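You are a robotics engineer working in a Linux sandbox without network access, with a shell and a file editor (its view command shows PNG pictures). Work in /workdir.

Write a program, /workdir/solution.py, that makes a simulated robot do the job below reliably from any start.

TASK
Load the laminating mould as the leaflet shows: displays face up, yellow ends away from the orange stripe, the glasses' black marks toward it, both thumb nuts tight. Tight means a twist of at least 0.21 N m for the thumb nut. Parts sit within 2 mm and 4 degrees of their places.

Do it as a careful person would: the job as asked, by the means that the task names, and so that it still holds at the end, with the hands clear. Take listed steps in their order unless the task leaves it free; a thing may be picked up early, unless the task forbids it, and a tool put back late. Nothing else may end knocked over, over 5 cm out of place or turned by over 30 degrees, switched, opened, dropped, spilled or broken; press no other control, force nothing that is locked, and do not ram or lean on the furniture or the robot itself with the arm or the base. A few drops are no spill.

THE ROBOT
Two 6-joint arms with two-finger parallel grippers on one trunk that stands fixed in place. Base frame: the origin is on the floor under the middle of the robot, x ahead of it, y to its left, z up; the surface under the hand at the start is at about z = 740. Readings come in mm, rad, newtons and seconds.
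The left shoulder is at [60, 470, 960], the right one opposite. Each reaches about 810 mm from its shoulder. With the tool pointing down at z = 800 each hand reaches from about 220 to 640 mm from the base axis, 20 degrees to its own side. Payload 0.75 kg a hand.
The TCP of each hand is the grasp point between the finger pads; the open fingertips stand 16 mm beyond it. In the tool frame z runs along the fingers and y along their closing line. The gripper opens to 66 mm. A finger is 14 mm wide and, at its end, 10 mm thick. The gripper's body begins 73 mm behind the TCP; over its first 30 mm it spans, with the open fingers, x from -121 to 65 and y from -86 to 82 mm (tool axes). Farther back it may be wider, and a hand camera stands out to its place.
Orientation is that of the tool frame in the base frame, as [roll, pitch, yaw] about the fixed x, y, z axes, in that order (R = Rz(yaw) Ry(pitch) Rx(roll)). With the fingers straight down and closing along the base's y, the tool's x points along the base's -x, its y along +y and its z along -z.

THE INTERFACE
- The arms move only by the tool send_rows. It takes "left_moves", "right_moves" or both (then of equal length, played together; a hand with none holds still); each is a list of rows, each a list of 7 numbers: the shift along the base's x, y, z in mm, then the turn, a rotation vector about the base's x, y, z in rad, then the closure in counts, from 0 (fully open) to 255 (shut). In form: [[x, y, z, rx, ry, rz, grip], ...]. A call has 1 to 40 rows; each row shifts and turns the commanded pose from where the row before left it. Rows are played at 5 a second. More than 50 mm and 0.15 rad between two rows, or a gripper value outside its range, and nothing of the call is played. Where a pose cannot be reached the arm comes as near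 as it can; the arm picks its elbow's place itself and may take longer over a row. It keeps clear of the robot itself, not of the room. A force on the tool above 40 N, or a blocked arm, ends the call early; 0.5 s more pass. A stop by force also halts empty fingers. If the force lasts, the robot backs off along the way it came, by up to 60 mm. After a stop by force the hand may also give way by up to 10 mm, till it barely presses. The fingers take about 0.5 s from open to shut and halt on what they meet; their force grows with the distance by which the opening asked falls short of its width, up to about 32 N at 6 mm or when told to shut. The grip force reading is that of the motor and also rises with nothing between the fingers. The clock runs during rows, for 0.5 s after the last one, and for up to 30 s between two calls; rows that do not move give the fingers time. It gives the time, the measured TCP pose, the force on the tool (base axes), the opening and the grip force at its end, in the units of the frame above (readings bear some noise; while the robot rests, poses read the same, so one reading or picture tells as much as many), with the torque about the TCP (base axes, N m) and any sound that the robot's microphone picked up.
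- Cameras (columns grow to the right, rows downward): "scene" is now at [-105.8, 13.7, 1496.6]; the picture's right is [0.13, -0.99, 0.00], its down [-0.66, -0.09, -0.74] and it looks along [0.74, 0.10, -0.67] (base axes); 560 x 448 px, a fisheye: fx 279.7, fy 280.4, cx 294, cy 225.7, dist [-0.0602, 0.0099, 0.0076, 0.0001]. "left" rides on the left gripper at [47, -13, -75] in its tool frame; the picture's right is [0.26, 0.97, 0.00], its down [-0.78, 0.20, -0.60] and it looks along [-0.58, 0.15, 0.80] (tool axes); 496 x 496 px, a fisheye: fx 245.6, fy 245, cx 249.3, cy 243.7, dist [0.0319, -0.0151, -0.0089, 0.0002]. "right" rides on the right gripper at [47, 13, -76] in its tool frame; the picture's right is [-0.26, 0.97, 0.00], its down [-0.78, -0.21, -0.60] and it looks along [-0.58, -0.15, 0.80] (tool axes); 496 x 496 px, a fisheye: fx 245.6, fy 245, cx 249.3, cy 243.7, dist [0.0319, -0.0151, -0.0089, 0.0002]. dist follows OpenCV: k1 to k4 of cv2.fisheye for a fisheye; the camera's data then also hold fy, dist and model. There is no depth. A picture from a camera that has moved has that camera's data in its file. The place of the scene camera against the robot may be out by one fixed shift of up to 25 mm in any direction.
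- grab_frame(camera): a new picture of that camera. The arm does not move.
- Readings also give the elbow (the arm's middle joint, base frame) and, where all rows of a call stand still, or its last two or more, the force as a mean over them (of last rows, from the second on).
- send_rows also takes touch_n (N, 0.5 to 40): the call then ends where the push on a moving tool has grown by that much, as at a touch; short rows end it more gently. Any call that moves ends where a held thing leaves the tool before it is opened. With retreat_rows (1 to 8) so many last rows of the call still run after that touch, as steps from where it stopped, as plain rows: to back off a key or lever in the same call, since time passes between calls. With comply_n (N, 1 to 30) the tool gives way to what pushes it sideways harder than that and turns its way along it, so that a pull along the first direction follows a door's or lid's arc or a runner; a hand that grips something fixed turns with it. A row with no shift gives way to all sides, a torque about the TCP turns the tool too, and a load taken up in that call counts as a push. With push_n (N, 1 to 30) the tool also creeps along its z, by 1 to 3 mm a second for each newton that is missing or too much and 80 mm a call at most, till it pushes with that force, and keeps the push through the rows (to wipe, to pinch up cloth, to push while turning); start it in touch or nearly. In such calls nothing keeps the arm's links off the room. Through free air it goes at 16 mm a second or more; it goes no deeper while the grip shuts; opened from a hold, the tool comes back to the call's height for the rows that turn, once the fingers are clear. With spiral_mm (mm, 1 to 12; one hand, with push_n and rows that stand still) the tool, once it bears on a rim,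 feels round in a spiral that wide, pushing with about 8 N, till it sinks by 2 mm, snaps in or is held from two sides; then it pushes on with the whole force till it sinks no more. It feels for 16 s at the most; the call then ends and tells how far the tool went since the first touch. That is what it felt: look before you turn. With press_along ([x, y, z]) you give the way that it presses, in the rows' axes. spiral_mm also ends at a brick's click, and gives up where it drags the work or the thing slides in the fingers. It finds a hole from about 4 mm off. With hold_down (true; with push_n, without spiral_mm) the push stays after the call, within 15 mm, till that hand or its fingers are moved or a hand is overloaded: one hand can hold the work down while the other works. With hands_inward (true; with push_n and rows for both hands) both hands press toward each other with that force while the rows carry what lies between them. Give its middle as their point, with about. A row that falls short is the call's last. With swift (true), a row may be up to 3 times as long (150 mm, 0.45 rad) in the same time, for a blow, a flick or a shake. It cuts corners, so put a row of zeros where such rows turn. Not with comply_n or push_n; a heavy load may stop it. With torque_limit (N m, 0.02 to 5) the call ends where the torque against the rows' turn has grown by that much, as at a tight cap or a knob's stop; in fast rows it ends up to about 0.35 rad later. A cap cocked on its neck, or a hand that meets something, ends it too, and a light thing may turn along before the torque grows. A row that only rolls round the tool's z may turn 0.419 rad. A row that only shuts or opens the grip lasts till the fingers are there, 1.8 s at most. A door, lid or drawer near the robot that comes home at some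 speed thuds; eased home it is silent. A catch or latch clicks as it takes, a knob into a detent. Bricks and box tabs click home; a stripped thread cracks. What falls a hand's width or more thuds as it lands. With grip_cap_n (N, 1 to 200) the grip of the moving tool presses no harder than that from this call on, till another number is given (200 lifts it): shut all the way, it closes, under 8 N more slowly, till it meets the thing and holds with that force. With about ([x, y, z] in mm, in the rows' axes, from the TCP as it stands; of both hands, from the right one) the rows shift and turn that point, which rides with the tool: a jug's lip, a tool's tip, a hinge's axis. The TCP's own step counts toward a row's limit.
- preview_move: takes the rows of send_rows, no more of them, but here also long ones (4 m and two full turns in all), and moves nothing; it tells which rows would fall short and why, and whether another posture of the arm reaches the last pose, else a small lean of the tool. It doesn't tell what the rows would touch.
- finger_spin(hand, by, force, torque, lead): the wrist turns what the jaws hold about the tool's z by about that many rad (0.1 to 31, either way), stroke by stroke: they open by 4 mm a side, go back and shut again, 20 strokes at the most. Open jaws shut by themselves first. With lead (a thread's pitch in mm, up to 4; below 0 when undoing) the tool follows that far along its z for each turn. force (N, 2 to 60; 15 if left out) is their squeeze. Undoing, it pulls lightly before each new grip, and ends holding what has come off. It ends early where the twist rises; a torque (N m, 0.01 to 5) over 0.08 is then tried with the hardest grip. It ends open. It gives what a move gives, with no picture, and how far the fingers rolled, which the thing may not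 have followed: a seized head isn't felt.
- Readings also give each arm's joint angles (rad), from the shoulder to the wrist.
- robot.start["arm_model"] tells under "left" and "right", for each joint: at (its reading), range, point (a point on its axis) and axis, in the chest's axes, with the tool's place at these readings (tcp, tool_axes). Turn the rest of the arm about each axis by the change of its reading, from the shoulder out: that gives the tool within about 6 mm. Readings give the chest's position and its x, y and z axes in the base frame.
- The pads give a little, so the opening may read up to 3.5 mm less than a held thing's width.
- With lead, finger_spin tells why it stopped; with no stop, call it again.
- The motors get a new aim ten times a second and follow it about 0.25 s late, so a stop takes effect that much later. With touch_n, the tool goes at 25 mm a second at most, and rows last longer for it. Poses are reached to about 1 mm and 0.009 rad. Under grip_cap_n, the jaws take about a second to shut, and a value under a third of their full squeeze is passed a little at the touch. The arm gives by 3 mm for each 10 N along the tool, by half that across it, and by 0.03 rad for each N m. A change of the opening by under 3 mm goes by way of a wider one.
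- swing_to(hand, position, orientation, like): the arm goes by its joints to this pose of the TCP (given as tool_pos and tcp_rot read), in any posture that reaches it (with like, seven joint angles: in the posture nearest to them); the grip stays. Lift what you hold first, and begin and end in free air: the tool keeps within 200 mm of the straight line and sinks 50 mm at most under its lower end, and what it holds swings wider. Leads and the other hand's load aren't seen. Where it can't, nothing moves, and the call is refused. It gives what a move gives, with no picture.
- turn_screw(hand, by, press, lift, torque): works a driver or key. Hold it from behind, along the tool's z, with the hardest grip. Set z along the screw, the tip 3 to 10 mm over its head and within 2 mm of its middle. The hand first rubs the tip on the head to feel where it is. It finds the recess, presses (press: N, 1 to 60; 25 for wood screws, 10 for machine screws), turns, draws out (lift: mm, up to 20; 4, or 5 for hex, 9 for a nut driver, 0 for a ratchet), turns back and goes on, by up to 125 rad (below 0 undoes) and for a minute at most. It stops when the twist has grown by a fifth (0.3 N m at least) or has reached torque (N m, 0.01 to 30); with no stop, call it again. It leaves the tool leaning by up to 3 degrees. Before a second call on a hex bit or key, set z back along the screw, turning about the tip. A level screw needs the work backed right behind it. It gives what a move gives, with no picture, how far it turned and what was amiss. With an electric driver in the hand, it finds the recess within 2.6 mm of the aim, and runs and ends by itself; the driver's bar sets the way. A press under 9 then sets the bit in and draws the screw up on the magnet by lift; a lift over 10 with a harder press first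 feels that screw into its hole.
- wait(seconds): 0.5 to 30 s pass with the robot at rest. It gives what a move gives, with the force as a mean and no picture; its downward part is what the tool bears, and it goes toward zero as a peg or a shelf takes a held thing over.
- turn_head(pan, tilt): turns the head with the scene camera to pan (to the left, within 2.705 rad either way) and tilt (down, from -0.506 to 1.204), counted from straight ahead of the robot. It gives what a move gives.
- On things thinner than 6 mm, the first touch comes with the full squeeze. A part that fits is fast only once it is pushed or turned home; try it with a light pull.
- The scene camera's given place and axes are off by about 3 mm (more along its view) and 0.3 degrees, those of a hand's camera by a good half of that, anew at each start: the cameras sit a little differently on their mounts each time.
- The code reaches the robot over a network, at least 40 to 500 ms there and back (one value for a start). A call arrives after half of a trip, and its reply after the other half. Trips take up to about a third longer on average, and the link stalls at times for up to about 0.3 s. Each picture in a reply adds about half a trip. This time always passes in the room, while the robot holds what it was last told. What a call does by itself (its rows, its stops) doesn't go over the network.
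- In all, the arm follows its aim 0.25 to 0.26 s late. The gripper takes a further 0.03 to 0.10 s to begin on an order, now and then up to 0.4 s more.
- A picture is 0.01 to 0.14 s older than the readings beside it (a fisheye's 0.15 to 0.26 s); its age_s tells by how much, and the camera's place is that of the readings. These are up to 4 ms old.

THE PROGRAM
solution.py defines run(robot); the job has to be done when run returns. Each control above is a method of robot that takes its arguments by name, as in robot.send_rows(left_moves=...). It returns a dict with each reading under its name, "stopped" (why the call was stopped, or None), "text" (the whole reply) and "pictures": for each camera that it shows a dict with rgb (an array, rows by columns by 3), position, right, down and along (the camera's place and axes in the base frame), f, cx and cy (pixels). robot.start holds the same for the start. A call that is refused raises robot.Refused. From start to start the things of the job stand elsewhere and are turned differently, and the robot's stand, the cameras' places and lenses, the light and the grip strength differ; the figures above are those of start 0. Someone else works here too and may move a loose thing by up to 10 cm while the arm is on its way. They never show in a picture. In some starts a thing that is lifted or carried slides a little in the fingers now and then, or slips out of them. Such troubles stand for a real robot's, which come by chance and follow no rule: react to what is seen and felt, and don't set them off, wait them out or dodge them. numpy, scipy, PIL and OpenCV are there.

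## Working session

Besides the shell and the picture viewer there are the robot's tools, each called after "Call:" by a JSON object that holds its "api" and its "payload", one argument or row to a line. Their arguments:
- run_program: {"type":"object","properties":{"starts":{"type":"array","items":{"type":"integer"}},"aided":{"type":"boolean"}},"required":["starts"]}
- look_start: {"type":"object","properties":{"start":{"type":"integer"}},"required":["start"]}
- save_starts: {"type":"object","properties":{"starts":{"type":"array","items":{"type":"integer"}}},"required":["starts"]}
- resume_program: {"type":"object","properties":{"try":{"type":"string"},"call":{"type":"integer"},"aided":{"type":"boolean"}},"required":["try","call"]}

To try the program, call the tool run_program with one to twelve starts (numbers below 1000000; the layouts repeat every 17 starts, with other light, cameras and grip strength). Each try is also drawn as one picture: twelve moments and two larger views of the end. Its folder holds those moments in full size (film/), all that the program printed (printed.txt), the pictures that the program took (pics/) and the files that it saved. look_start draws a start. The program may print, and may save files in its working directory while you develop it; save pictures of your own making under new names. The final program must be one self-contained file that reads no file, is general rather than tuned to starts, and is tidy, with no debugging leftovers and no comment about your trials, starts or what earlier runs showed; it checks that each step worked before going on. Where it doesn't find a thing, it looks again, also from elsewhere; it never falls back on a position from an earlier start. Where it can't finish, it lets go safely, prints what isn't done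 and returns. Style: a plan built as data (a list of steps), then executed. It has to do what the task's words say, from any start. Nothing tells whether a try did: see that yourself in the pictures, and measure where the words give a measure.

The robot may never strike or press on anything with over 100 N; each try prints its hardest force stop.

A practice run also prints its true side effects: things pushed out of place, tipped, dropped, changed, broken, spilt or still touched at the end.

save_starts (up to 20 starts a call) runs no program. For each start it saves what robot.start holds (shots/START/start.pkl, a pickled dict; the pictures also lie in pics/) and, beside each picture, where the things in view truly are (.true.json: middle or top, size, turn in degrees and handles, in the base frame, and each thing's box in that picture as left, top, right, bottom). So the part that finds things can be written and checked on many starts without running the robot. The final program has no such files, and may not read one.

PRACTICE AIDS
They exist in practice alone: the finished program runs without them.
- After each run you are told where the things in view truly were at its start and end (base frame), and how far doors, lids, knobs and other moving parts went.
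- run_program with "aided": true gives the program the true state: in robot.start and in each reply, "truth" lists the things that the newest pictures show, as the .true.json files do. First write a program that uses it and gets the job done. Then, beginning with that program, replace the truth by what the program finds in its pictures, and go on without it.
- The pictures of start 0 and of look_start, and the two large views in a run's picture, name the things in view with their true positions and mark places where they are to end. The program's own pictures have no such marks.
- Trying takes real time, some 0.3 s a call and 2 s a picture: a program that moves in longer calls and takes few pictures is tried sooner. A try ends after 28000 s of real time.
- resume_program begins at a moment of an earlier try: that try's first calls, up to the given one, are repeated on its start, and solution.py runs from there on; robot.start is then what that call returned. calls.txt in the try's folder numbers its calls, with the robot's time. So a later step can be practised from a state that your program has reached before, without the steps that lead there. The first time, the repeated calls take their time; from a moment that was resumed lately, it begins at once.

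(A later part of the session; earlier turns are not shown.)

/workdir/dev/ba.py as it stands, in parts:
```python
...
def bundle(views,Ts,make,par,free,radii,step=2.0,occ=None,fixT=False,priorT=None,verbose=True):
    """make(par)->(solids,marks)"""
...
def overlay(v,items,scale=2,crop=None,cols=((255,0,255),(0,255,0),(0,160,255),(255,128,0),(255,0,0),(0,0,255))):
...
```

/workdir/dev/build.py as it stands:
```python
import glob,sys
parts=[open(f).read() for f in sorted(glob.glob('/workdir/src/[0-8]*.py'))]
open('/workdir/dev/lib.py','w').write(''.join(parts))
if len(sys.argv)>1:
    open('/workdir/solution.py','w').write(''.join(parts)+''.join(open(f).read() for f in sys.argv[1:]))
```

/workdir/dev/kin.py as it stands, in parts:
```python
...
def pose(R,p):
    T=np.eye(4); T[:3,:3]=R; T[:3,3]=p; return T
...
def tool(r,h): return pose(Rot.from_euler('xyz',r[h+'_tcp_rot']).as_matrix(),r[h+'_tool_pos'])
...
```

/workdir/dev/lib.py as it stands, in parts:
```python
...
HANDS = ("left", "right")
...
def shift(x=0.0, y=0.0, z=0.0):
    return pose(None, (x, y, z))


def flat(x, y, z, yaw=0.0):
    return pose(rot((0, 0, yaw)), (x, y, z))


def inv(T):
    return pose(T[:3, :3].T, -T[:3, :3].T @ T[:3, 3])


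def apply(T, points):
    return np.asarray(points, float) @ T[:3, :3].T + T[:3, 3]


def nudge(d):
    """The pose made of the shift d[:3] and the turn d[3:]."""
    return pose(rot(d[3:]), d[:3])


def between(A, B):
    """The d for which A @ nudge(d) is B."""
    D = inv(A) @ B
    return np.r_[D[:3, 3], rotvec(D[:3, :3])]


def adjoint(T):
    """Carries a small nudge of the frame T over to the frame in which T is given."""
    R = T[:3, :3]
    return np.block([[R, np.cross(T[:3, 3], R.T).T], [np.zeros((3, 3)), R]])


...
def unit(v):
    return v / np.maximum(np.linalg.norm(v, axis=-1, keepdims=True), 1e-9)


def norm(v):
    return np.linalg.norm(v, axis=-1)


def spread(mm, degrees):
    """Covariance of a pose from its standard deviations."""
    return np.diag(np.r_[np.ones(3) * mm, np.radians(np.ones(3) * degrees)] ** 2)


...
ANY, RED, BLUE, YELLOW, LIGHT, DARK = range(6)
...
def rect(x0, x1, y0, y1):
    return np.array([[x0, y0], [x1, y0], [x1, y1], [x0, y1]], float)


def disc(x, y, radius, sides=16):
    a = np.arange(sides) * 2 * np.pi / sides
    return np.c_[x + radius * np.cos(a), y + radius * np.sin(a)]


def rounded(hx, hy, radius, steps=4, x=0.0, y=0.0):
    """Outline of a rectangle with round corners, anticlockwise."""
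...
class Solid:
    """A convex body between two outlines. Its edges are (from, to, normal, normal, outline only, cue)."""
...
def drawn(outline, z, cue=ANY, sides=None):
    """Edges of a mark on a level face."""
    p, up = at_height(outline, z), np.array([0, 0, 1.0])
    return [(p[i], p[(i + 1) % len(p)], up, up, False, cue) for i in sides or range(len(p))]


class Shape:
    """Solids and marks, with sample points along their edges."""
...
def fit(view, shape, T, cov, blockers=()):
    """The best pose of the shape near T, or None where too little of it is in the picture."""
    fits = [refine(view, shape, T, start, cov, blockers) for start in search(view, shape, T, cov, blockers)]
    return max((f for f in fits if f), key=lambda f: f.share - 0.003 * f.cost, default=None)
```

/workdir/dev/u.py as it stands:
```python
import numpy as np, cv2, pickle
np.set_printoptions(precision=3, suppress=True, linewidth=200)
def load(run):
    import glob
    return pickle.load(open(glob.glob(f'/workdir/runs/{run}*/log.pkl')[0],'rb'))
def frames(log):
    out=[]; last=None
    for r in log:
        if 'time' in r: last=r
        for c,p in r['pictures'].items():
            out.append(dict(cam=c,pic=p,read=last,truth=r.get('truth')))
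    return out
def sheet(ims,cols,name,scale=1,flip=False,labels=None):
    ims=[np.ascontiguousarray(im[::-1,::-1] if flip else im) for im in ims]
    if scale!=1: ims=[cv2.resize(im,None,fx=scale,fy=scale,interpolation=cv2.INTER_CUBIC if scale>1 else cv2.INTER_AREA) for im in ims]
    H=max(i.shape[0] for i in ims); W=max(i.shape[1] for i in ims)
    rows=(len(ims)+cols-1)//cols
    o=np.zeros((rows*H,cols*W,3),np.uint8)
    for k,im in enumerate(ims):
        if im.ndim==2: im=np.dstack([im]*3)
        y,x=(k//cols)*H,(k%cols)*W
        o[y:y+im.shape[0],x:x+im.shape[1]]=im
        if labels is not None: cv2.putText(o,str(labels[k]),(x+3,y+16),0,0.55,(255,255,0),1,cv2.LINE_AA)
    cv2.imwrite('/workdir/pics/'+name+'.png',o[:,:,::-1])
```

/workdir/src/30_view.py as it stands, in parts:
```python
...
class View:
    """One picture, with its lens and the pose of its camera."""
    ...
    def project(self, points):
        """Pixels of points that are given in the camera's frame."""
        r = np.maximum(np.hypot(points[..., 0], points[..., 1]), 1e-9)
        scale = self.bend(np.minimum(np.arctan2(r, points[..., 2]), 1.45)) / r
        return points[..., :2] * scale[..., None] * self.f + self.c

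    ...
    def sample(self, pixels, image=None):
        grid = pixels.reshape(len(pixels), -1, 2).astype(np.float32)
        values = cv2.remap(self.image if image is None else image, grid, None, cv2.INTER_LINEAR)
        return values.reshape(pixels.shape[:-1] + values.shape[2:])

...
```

```bash
cd /workdir/dev; cat > t2.py <<'EOF'
from ba import *
from kin import tool
from scipy.optimize import least_squares
L=load('005'); F=frames(L)[3:]
data=[]  # view, gap, group
def camtool(f): return inv(tool(f['read'],f['cam']))@View(f['pic']).T
G=[]
for cam,ks in (('left',range(0,5)),('right',range(30,35))):
    Ts=[camtool(f) for f in F if f['cam']==cam]
    T=pose(Rotation.from_matrix([t[:3,:3] for t in Ts]).mean().as_matrix(),np.median([t[:3,3] for t in Ts],0)); print(cam,T[:3,3],np.std([t[:3,3] for t in Ts],0))
    for k in ks: data.append((View(F[k]['pic']),F[k]['read'][cam+'_finger_gap'],len(G)))
    G.append(T)
for i in range(17):
    s=pickle.load(open(f'../shots/{i}/start.pkl','rb'))
    for cam in HANDS:
        v=View(s['pictures'][cam]); data.append((v,66,len(G))); G.append(inv(tool(s,cam))@v.T)
print(np.mean([g[:3,3] for g in G[2::2]],0),np.mean([g[:3,3] for g in G[3::2]],0),np.std([g[:3,3] for g in G[2::2]],0))
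print(np.degrees(np.std([between(G[2],g)[3:] for g in G[2::2]],0)))
V0=np.array([[11,.7,18],[2,1,18],[-22,7,-55],[15.8,26,-22]])
def lines(V,gap,side):
    V=V*[1,side,1]+[0,side*gap/2,0]
    return np.concatenate([V[a]+np.linspace(t0,t1,n)[:,None]*(V[b]-V[a]) for a,b,t0,t1,n in ((0,1,.2,.8,5),(1,2,.03,.9,25),(0,3,.05,.75,15))])
def lines2(V,gap): return np.r_[lines(V,gap,1),lines(V,gap,-1)]
x=np.r_[V0.ravel(),np.zeros(6*len(G))]
for R in (10,8,5,3,2,1.5):
    M=[]
    for v,gap,g in data:
        T=inv(G[g]@nudge(x[12+6*g:18+6*g])); u=v.project(apply(T,lines2(x[:12].reshape(4,3),gap)))
        t=np.gradient(u,axis=0)
        for a in (0,5,30,45,50,75): t[a]=t[a+1]; t[a-1]=t[a-2]
        t=unit(t); n=t[:,::-1]*[1,-1]; s=np.arange(-R-.5,R+.51,.125)
        pr=v.sample(u[:,None]+s[:,None]*n[:,None]).mean(2); gr=abs(pr[:,8:]-pr[:,:-8]); k=gr.argmax(1)
        w=(gr.max(1)>12)*(np.minimum(pr[:,0],pr[:,-1])<110)*1.
        if gap<40: w[[*range(0,5),*range(45,50)]]=0
        M.append((u+s[4:-4][k][:,None]*n,n,w))
    def res(x):
        r=[(x[:12]-V0.ravel())/5]
        for (v,gap,g),(tg,n,w) in zip(data,M):
            u=v.project(apply(inv(G[g]@nudge(x[12+6*g:18+6*g])),lines2(x[:12].reshape(4,3),gap))); r.append(((tg-u)*n).sum(1)*w/0.5)
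        r.append((x[12:].reshape(-1,6)/np.r_[[1.5]*3,[0.0035]*3]).ravel()); return np.concatenate(r)
    x=least_squares(res,x,loss='soft_l1',max_nfev=6,x_scale=np.r_[np.ones(12),np.tile([1,1,1,.01,.01,.01],len(G))]).x
print(x[:12].reshape(4,3)); d=x[12:].reshape(-1,6); print(d[:2]); print(d.mean(0),d.std(0))
dt=np.array([g[:3,:3]@a[:3] for g,a in zip(G,d)]); print(dt[2::2].mean(0),dt[3::2].mean(0),dt.std(0))
r=res(x)[12:12+90*len(data)].reshape(len(data),90)*0.5; print(np.sqrt((r**2).mean(1)).round(2))
EOF
time python3 t2.py
```

```text
left [ 47.073 -13.737 -75.57 ] [0.867 1.185 0.905]
right [ 47.365  12.794 -74.96 ] [0.815 0.982 0.813]
[ 47.631 -12.305 -75.272] [ 47.066  12.471 -75.   ] [1.256 1.013 0.613]
[0.077 0.069 0.096]
[[  9.257   0.53   18.097]
 [ -0.656   0.108  17.008]
 [-26.156   7.136 -53.628]
 [ 17.411  20.779 -24.806]]
[[ 0.833  1.064  3.958 -0.003  0.004 -0.002]
 [ 0.487 -0.841 -0.082 -0.001  0.001  0.002]]
[-0.003 -0.179 -0.053  0.     0.001  0.001] [1.187 1.014 2.319 0.002 0.003 0.002]
[-0.306  0.003  0.246] [ 0.789  0.2   -0.284] [1.805 1.234 1.735]
[0.3  0.25 0.28 0.41 0.43 0.36 0.32 0.28 0.35 0.49 0.22 0.3  0.25 0.3  0.27 0.42 0.25 0.29 0.29 0.27 0.31 0.3  0.29 0.33 0.29 0.29 0.21 0.35 0.32 0.24 0.23 0.33 0.3  0.26 0.27 0.32 0.36 0.31 0.28
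 0.28 0.26 0.31 0.34 0.27]
real	0m33.257s
user	0m37.170s
sys	0m0.626s
```

```bash
cd /workdir; cat > src/32_fingers.py <<'EOF'

# ---------------------------------------------------------------- the gripper

# One finger in the tool frame, y counted outward from its half of the opening.
TIP_FRONT, TIP_BACK = np.array([9.3, 0.5, 18.1]), np.array([-0.7, 0.1, 17.0])
ROOT_BACK, RIDGE_FRONT = np.array([-26.2, 7.1, -53.6]), np.array([17.4, 20.8, -24.8])
FINGER_PARTS = [
    np.array([TIP_FRONT, TIP_BACK, TIP_FRONT + [0, 1, 0], TIP_BACK + [0, 1.5, 0], RIDGE_FRONT, ROOT_BACK,
              [18, 4, -25], [19, 26, -34], [19, 5, -54], [19, 28, -54], [-25, 28, -54], [-25, 7, -58]]),
    np.array([[19 + 10.5 * np.cos(a), y, -47 + 10.5 * np.sin(a)] for a in np.arange(12) * np.pi / 6 for y in (6, 28)]),
    np.array(list(itertools.product((-20, 19.5), (6.5, 31), (-73, -52))), float),
]


def on_finger(points, side, gap):
    return points * [1, side, 1] + [0, side * gap / 2, 0]


def mask_gripper(view, eye, gap):
    """Takes the gripper out of a hand camera's picture; eye is the camera's pose in the tool frame."""
    covered = np.zeros_like(view.clear)
    for part in FINGER_PARTS:
        pairs = np.array(list(itertools.combinations(part, 2)))
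        for side in (1, -1):
            cloud = pairs[:, :1] + np.linspace(0, 1, 7)[:, None] * (pairs[:, 1:] - pairs[:, :1])
            pixels = view.project(apply(inv(eye), on_finger(cloud.reshape(-1, 3), side, gap)))
            cv2.fillConvexPoly(covered, cv2.convexHull(np.rint(pixels).astype(np.int32)), 1)
    a = np.linspace(0.5, 1.5, 40) * np.pi
    rail = view.project(np.c_[np.cos(a), np.sin(a), np.full(40, 0.05)] @ eye[:3, :3])
    cv2.fillPoly(covered, [np.rint(np.r_[rail, rail[::-1] + [0, 900]]).astype(np.int32)], 1)
    view.clear[cv2.dilate(covered, np.ones((9, 9), np.uint8)) > 0] = 0


def finger_lines(gap):
    """The sharp edges of both fingers, as a shape in the tool frame."""
    marks, back = [], np.array([0, 0, -1.0])
    for side in (1, -1):
        for a, b, t0, t1 in ((TIP_FRONT, TIP_BACK, 0.2, 0.8), (TIP_BACK, ROOT_BACK, 0.03, 0.9), (TIP_FRONT, RIDGE_FRONT, 0.05, 0.75)):
            ends = on_finger(np.array([a + t0 * (b - a), a + t1 * (b - a)]), side, gap)
            facing = unit(np.array([47, 0, -75]) - ends[0])
            marks.append((*ends, facing, facing, False, ANY))
    return Shape([Solid(rect(-1, 1, -1, 1), -300, -299, edges="")], marks, step=1.0)

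EOF
sed -i 's/    marks, back = \[\], np.array(\[0, 0, -1.0\])/    marks = []/' src/32_fingers.py
cd dev; python3 build.py; cat >> ba.py <<'EOF'
from kin import tool as rtool
def hand_views(log,skip=3):
    """views with finger masks, calibrated eye per camera from the start picture"""
    F=frames(log); eye={}
    for f in F[:3]:
        if f['cam']=='scene': continue
        v=View(f['pic']); E=inv(rtool(f['read'],f['cam']))@v.T; A=adjoint(E)
        g=fit(v,finger_lines(66),inv(E),A@spread([1.5,1.5,2.5],0.2)@A.T); eye[f['cam']]=inv(g.T)
    out=[]
    for f in F[skip:]:
        v=View(f['pic']); v.fr=f; v.cam=f['cam']
        if v.cam!='scene': v.eye=eye[v.cam]; mask_gripper(v,v.eye,f['read'][v.cam+'_finger_gap'])
        out.append(v)
    return out
EOF
python3 -c "
from ba import *
V=hand_views(load('005'))
print(V[0].eye,V[30].eye)
ims=[]
for i in (0,3,4,30,33,36):
    v=V[i]; im=(255*(v.rgb/255.)**0.5).astype(np.uint8); e=cv2.morphologyEx(v.clear,cv2.MORPH_GRADIENT,np.ones((2,2),np.uint8))>0; im[e]=(255,0,0); ims.append(im)
sheet(ims,3,'a')
"
```

```text
[[  0.259  -0.775  -0.577  44.018]
 [  0.966   0.206   0.157 -12.054]
 [ -0.003  -0.598   0.801 -72.835]
 [  0.      0.      0.      1.   ]] [[ -0.256  -0.776  -0.576  47.799]
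 [  0.967  -0.207  -0.151  13.443]
 [ -0.002  -0.596   0.803 -74.589]
 [  0.      0.      0.      1.   ]]
```

View /workdir/pics/a.png

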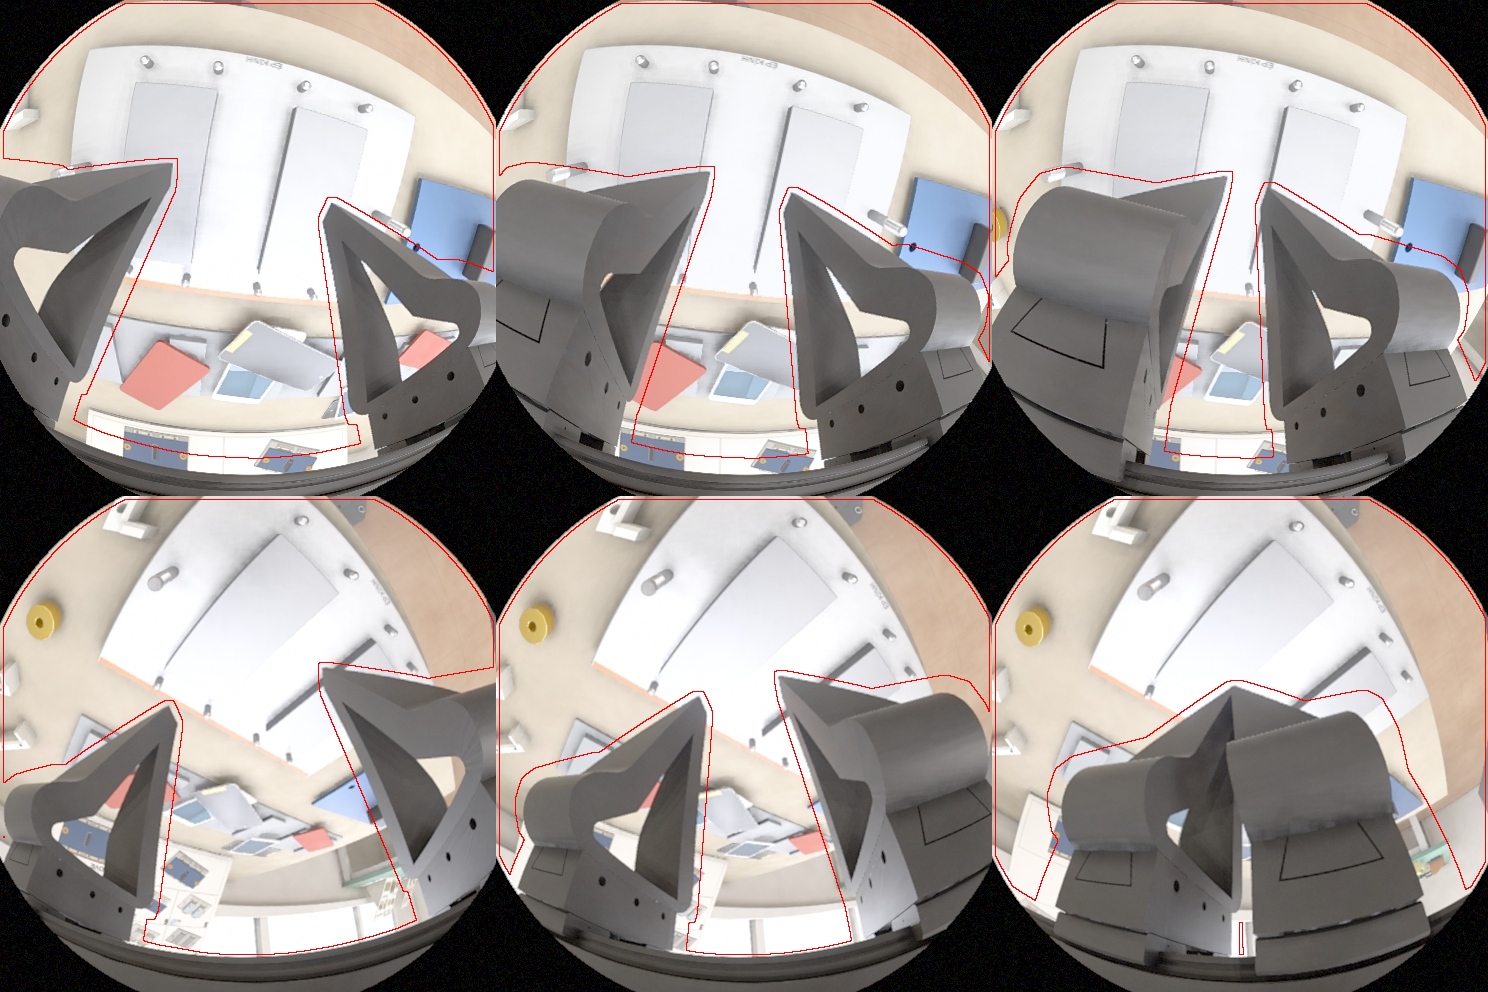

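```bash
cd /workdir/dev; cat > t1.py <<'EOF'
from ba import *
V=hand_views(load('004'),9); V5=hand_views(load('005'))
W=flat(376,135,740,-np.pi/2)
Ts=[inv(v.T)@W for v in V]
for i in (0,7,9): V.append(V5[i]); Ts.append(inv(V5[i].T)@W)
for i in (18,19,20,25,30): V.append(V5[i]); Ts.append(inv(V5[i].T)@flat(342,100,740,np.radians(-86)))
def make(p):
    s=[Solid(rect(-p['X'],p['X'],-p['Y'],p['Y']),p['h0'],p['h'],cue=BLUE)]
    for k in (-1,1):
        c=k*p['bay']
        s.append(Solid(rect(c-p['bx'],c+p['bx'],-p['by'],p['by']),p['h'],p['bh']))
        s.append(Solid(disc(k*p['sx'],0,p['sr']),p['h'],p['sh'],edges='rim side foot'))
        for a in (-1,1):
            for b in (-1,1):
                s.append(Solid(disc(c+a*p['px'],b*p['py'],p['pr']),p['h'],p['ph'],edges='side foot'))
                s.append(Solid(disc(c+a*p['px'],b*p['py'],p['pr']),p['ph'],p['pt'],disc(c+a*p['px'],b*p['py'],p['ptr']),edges='side rim'))
    return s,drawn(rect(-p['X'],p['X'],p['s0'],p['s1']),p['h'],YELLOW,[0,2])
par=dict(X=119,Y=84.1,h0=0,h=12,bay=48,bx=25,by=56,bh=22,sx=104,sr=4,sh=53,px=22,py=70.4,pr=3,ph=20,pt=24,ptr=1,s0=79,s1=84)
S=Shape(*make(par))
for k,v in enumerate(V):
    T=Ts[k]; A=adjoint(inv(T)); f=fit(v,S,T,A@spread(7,3)@A.T); Ts[k]=f.T; v.maps={}
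Ts,par=bundle(V,Ts,make,par,[k for k in par if k not in ('bay','h')],[7,5,4,3,3,2,2,1.5])
pickle.dump((Ts,par),open('t1.pkl','wb'))
S=Shape(*make(par))
sheet([overlay(V[18],[(S,Ts[18])],3)[100:800,200:1250],overlay(V[24],[(S,Ts[24])],3)[600:1300,500:1400]],2,'a',flip=True)
sheet([V5[i].rgb[y:y+150,x:x+200] for i,x,y in ((19,140,120),(21,130,110),(18,150,120),(20,140,140),(22,200,120),(25,130,140))],3,'b',3.2,True)
EOF
python3 t1.py
```

```text
{'X': '119.01(0.02)', 'Y': '84.22(0.02)', 'h0': '1.27(0.06)', 'bx': '24.87(0.01)', 'by': '55.86(0.02)', 'bh': '21.99(0.03)', 'sx': '103.91(0.03)', 'sr': '3.89(0.01)', 'sh': '50.17(0.09)', 'px': '21.98(0.01)', 'py': '70.35(0.02)', 'pr': '2.88(0.01)', 'ph': '15.61(0.39)', 'pt': '20.35(0.06)', 'ptr': '3.19(0.02)', 's0': '79.01(0.03)', 's1': '84.19(0.03)'}
[0.21 0.21 0.23 0.22 0.19 0.19 0.25 0.2  0.23 0.17 0.18 0.18 0.21 0.21 0.18 0.19 0.35 0.16 0.29 0.2  0.21 0.15 0.25 0.19 0.28 0.18 0.39 0.18]
```

View /workdir/pics/a.png

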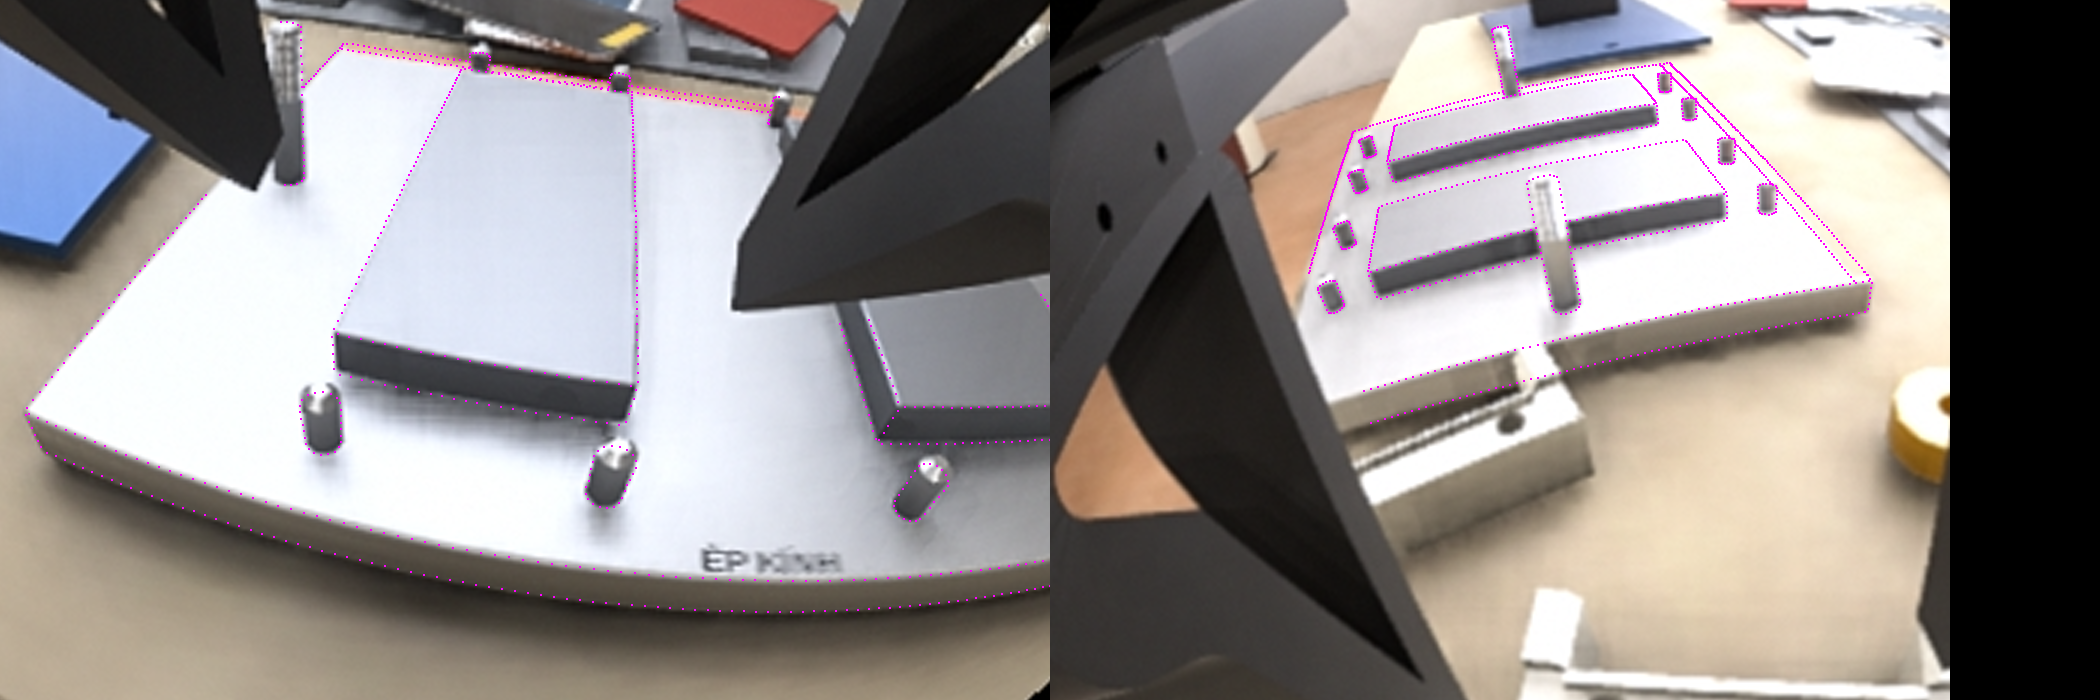

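View /workdir/pics/b.png

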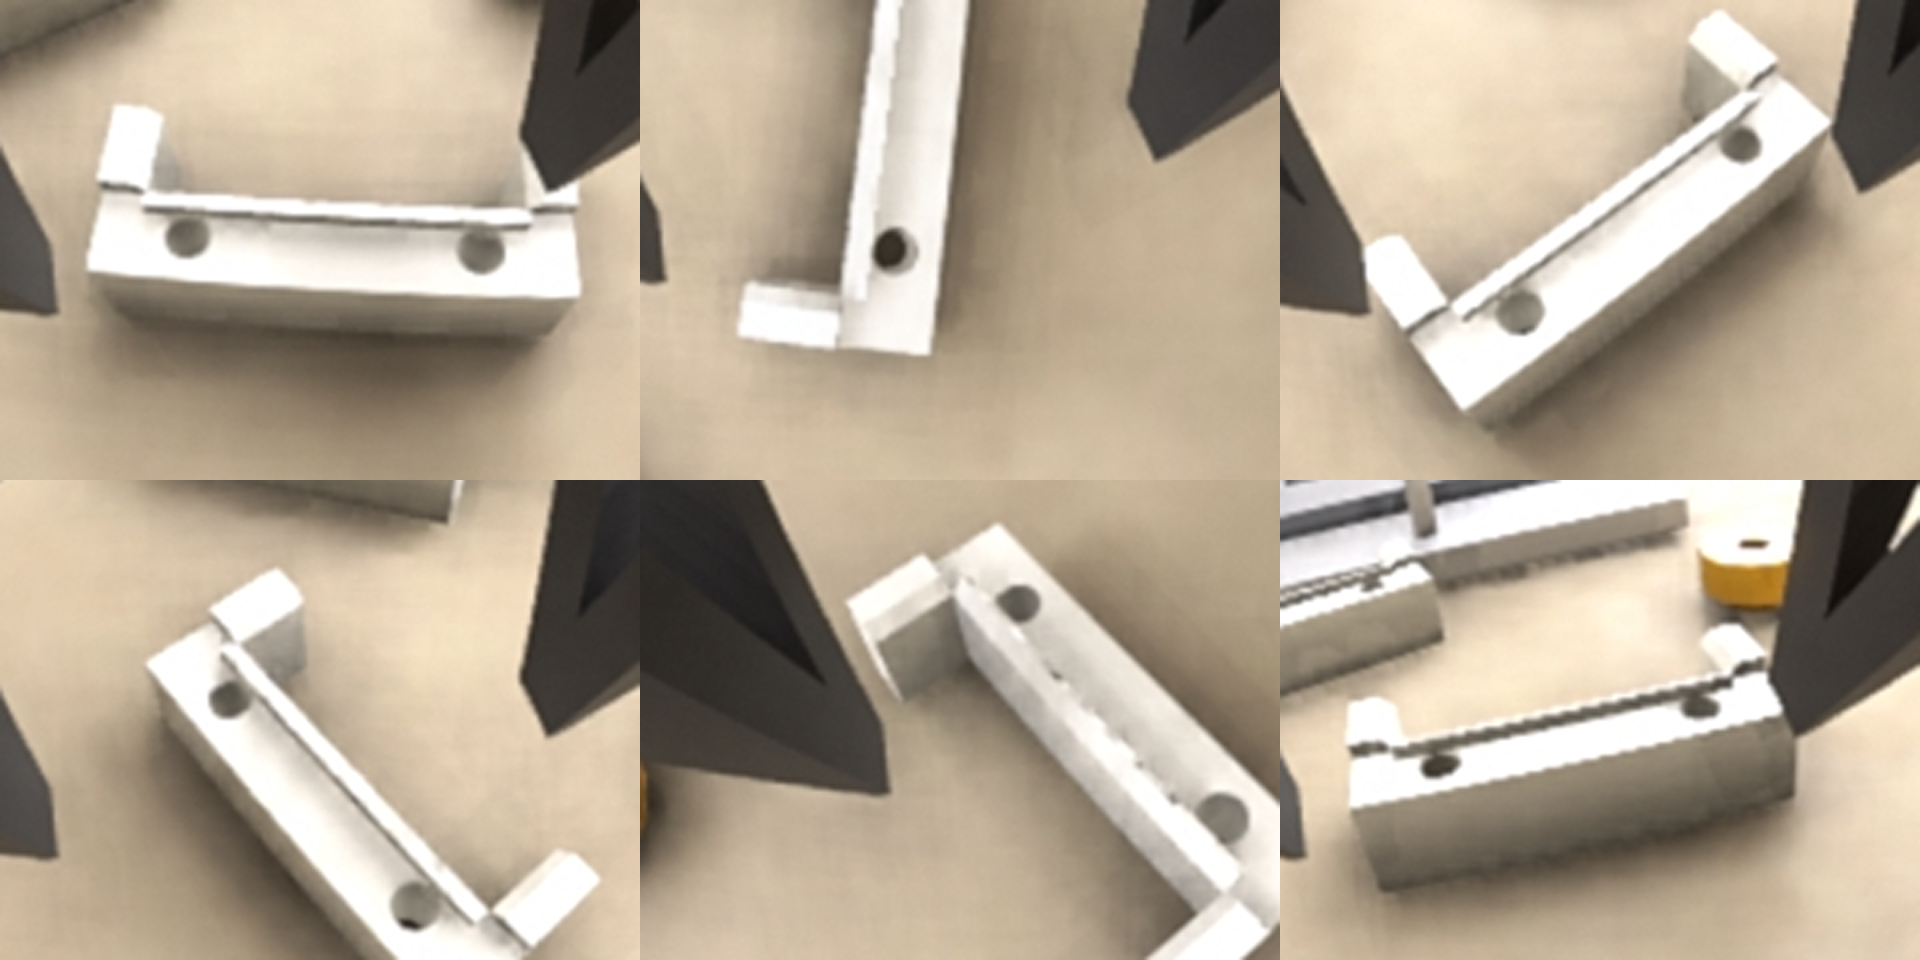

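```bash
cd /workdir/dev; cat > t3.py <<'EOF'
from ba import *
V5=hand_views(load('005'))
def truth(v,name,near):
    t=min((t for t in v.fr['truth'] if t['name']==name),key=lambda t:norm(np.array(t['centre'][:2])-near))
    return flat(*t['centre'][:2],740,np.radians(t['yaw']))
def run(idx,name,near,off,make,par,fixed,radii,sp=(7,3)):
    V=[V5[i] for i in idx]; S=Shape(*make(par),step=1); Ts=[]
    for v in V:
        T=inv(v.T)@truth(v,name,near)@off; A=adjoint(inv(T)); f=fit(v,S,T,A@spread(*sp)@A.T); Ts.append(f.T); v.maps={}; print('%.2f'%f.share,end=' ')
    Ts,par=bundle(V,Ts,make,par,[k for k in par if k not in fixed],radii,step=1)
    return V,Ts,Shape(*make(par),step=1)
def guide(p):
    s=[Solid(rect(-p['X'],p['X'],p['y0'],p['y1']),0,p['h'],cue=LIGHT)]
    s.append(Solid(rect(-p['rx'],p['rx'],p['ry0'],p['y1']),p['h'],p['H'],rect(-p['rx'],p['rx'],p['ry0'],p['ry1'])))
    for k in (-1,1):
        a,b=sorted((k*p['ax'],k*p['X'])); a2,b2=sorted((k*p['ax2'],k*p['X']))
        s.append(Solid(rect(a,b,p['y1'],p['y2']),0,p['h'],cue=LIGHT))
        s.append(Solid(rect(a,b,p['y1'],p['y2']),p['h'],p['H2'],rect(a2,b2,p['y1'],p['y2']),cue=LIGHT))
    return s,sum((drawn(disc(k*p['hx'],0,p['r']),p['h'],DARK) for k in (-1,1)),[])
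par=dict(X=37,y0=-7,y1=7,y2=21,h=19,H=22,H2=22,rx=29.4,ry0=3.5,ry1=4.5,ax=29.4,ax2=31.5,hx=22,r=3.4)
best=None
for off in (shift(0,-7,0),flat(0,7,0,np.pi)):
    V,Ts,S=run(range(17,26),'end guide',(367,-129),off,guide,par,('hx',),[3,3,2,2,1.5,1.5])
    ims=[overlay(v,[(S,T)],3,150) for v,T in zip(V,Ts)]
    best=(best or [])+ims[:4]
sheet(best,4,'a',flip=True)
def plate(p):
    s=[Solid(rect(-p['X'],p['X'],-p['Y'],p['Y']),p['z0'],p['z1'],cue=BLUE),Solid(rounded(p['hx'],p['hy'],2,2),p['z1'],p['H'],edges='rim side foot',cue=DARK)]
    for k in (-1,1): s.append(Solid(rect(k*48-p['bx'],k*48+p['bx'],-p['by'],p['by']),p['b0'],p['z0'],edges='foot side',cue=DARK))
    return s,sum((drawn(disc(k*p['sx'],0,p['r']),p['z1'],DARK) for k in (-1,1)),[])
V,Ts,S=run([7,8,9,10,11],'press plate',(381,405),np.eye(4),plate,dict(X=118,Y=62,z0=6,z1=12,hx=9,hy=28,H=38,sx=104,r=4.7,bx=26,by=56,b0=0),('sx','z1'),[6,4,3,3,2,2,1.5,1.5])
ims=[overlay(v,[(S,T)],2,400) for v,T in zip(V[2::2],Ts[2::2])]
def nut(p): return [Solid(disc(0,0,p['R'],12),p['z0'],16,cue=YELLOW,edges='top side foot')],drawn(disc(0,0,p['r'],12),16,DARK)
V,Ts,S=run([26,27,28,29],'thumb nut',(431,-72),np.eye(4),nut,dict(R=15,z0=4,r=4.5),('R',),[3,3,2,2,1.5,1.5])
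sheet([overlay(v,[(S,T)],4,90) for v,T in zip(V,Ts)],4,'c',flip=True)
sheet(ims,2,'b',flip=True)
EOF
python3 t3.py
```

```text
0.36 0.44 0.31 0.39 0.32 0.36 0.37 0.31 0.41 {'X': '36.84(0.08)', 'y0': '-7.24(0.05)', 'y1': '6.50(0.06)', 'y2': '19.72(0.10)', 'h': '18.51(0.14)', 'H': '23.85(0.16)', 'H2': '21.92(0.17)', 'rx': '28.95(0.09)', 'ry0': '4.24(0.05)', 'ry1': '4.24(0.05)', 'ax': '28.95(0.10)', 'ax2': '31.88(0.13)', 'r': '3.50(0.03)'}
[0.23 0.12 0.39 0.17 0.24 0.16 0.21 0.16 0.17]
0.68 0.66 0.63 0.67 0.71 0.73 0.65 0.61 0.57 {'X': '37.11(0.04)', 'y0': '-6.98(0.03)', 'y1': '7.25(0.03)', 'y2': '21.16(0.04)', 'h': '18.59(0.09)', 'H': '21.55(0.10)', 'H2': '21.75(0.10)', 'rx': '29.39(0.05)', 'ry0': '3.55(0.03)', 'ry1': '3.58(0.03)', 'ax': '29.44(0.05)', 'ax2': '31.80(0.05)', 'r': '3.43(0.02)'}
[0.23 0.2  0.22 0.17 0.2  0.23 0.21 0.2  0.23]
0.78 0.80 0.76 0.70 0.73 {'X': '117.97(0.07)', 'Y': '61.83(0.04)', 'z0': '12.00(0.06)', 'hx': '9.70(0.02)', 'hy': '31.83(0.04)', 'H': '37.61(0.11)', 'r': '4.84(0.04)', 'bx': '27.64(0.13)', 'by': '53.96(0.28)', 'b0': '0.09(0.39)'}
[0.18 0.17 0.16 0.11 0.16]
0.81 0.91 0.82 0.82 {'z0': '4.71(0.11)', 'r': '4.47(0.04)'}
[0.23 0.24 0.23 0.14]
```

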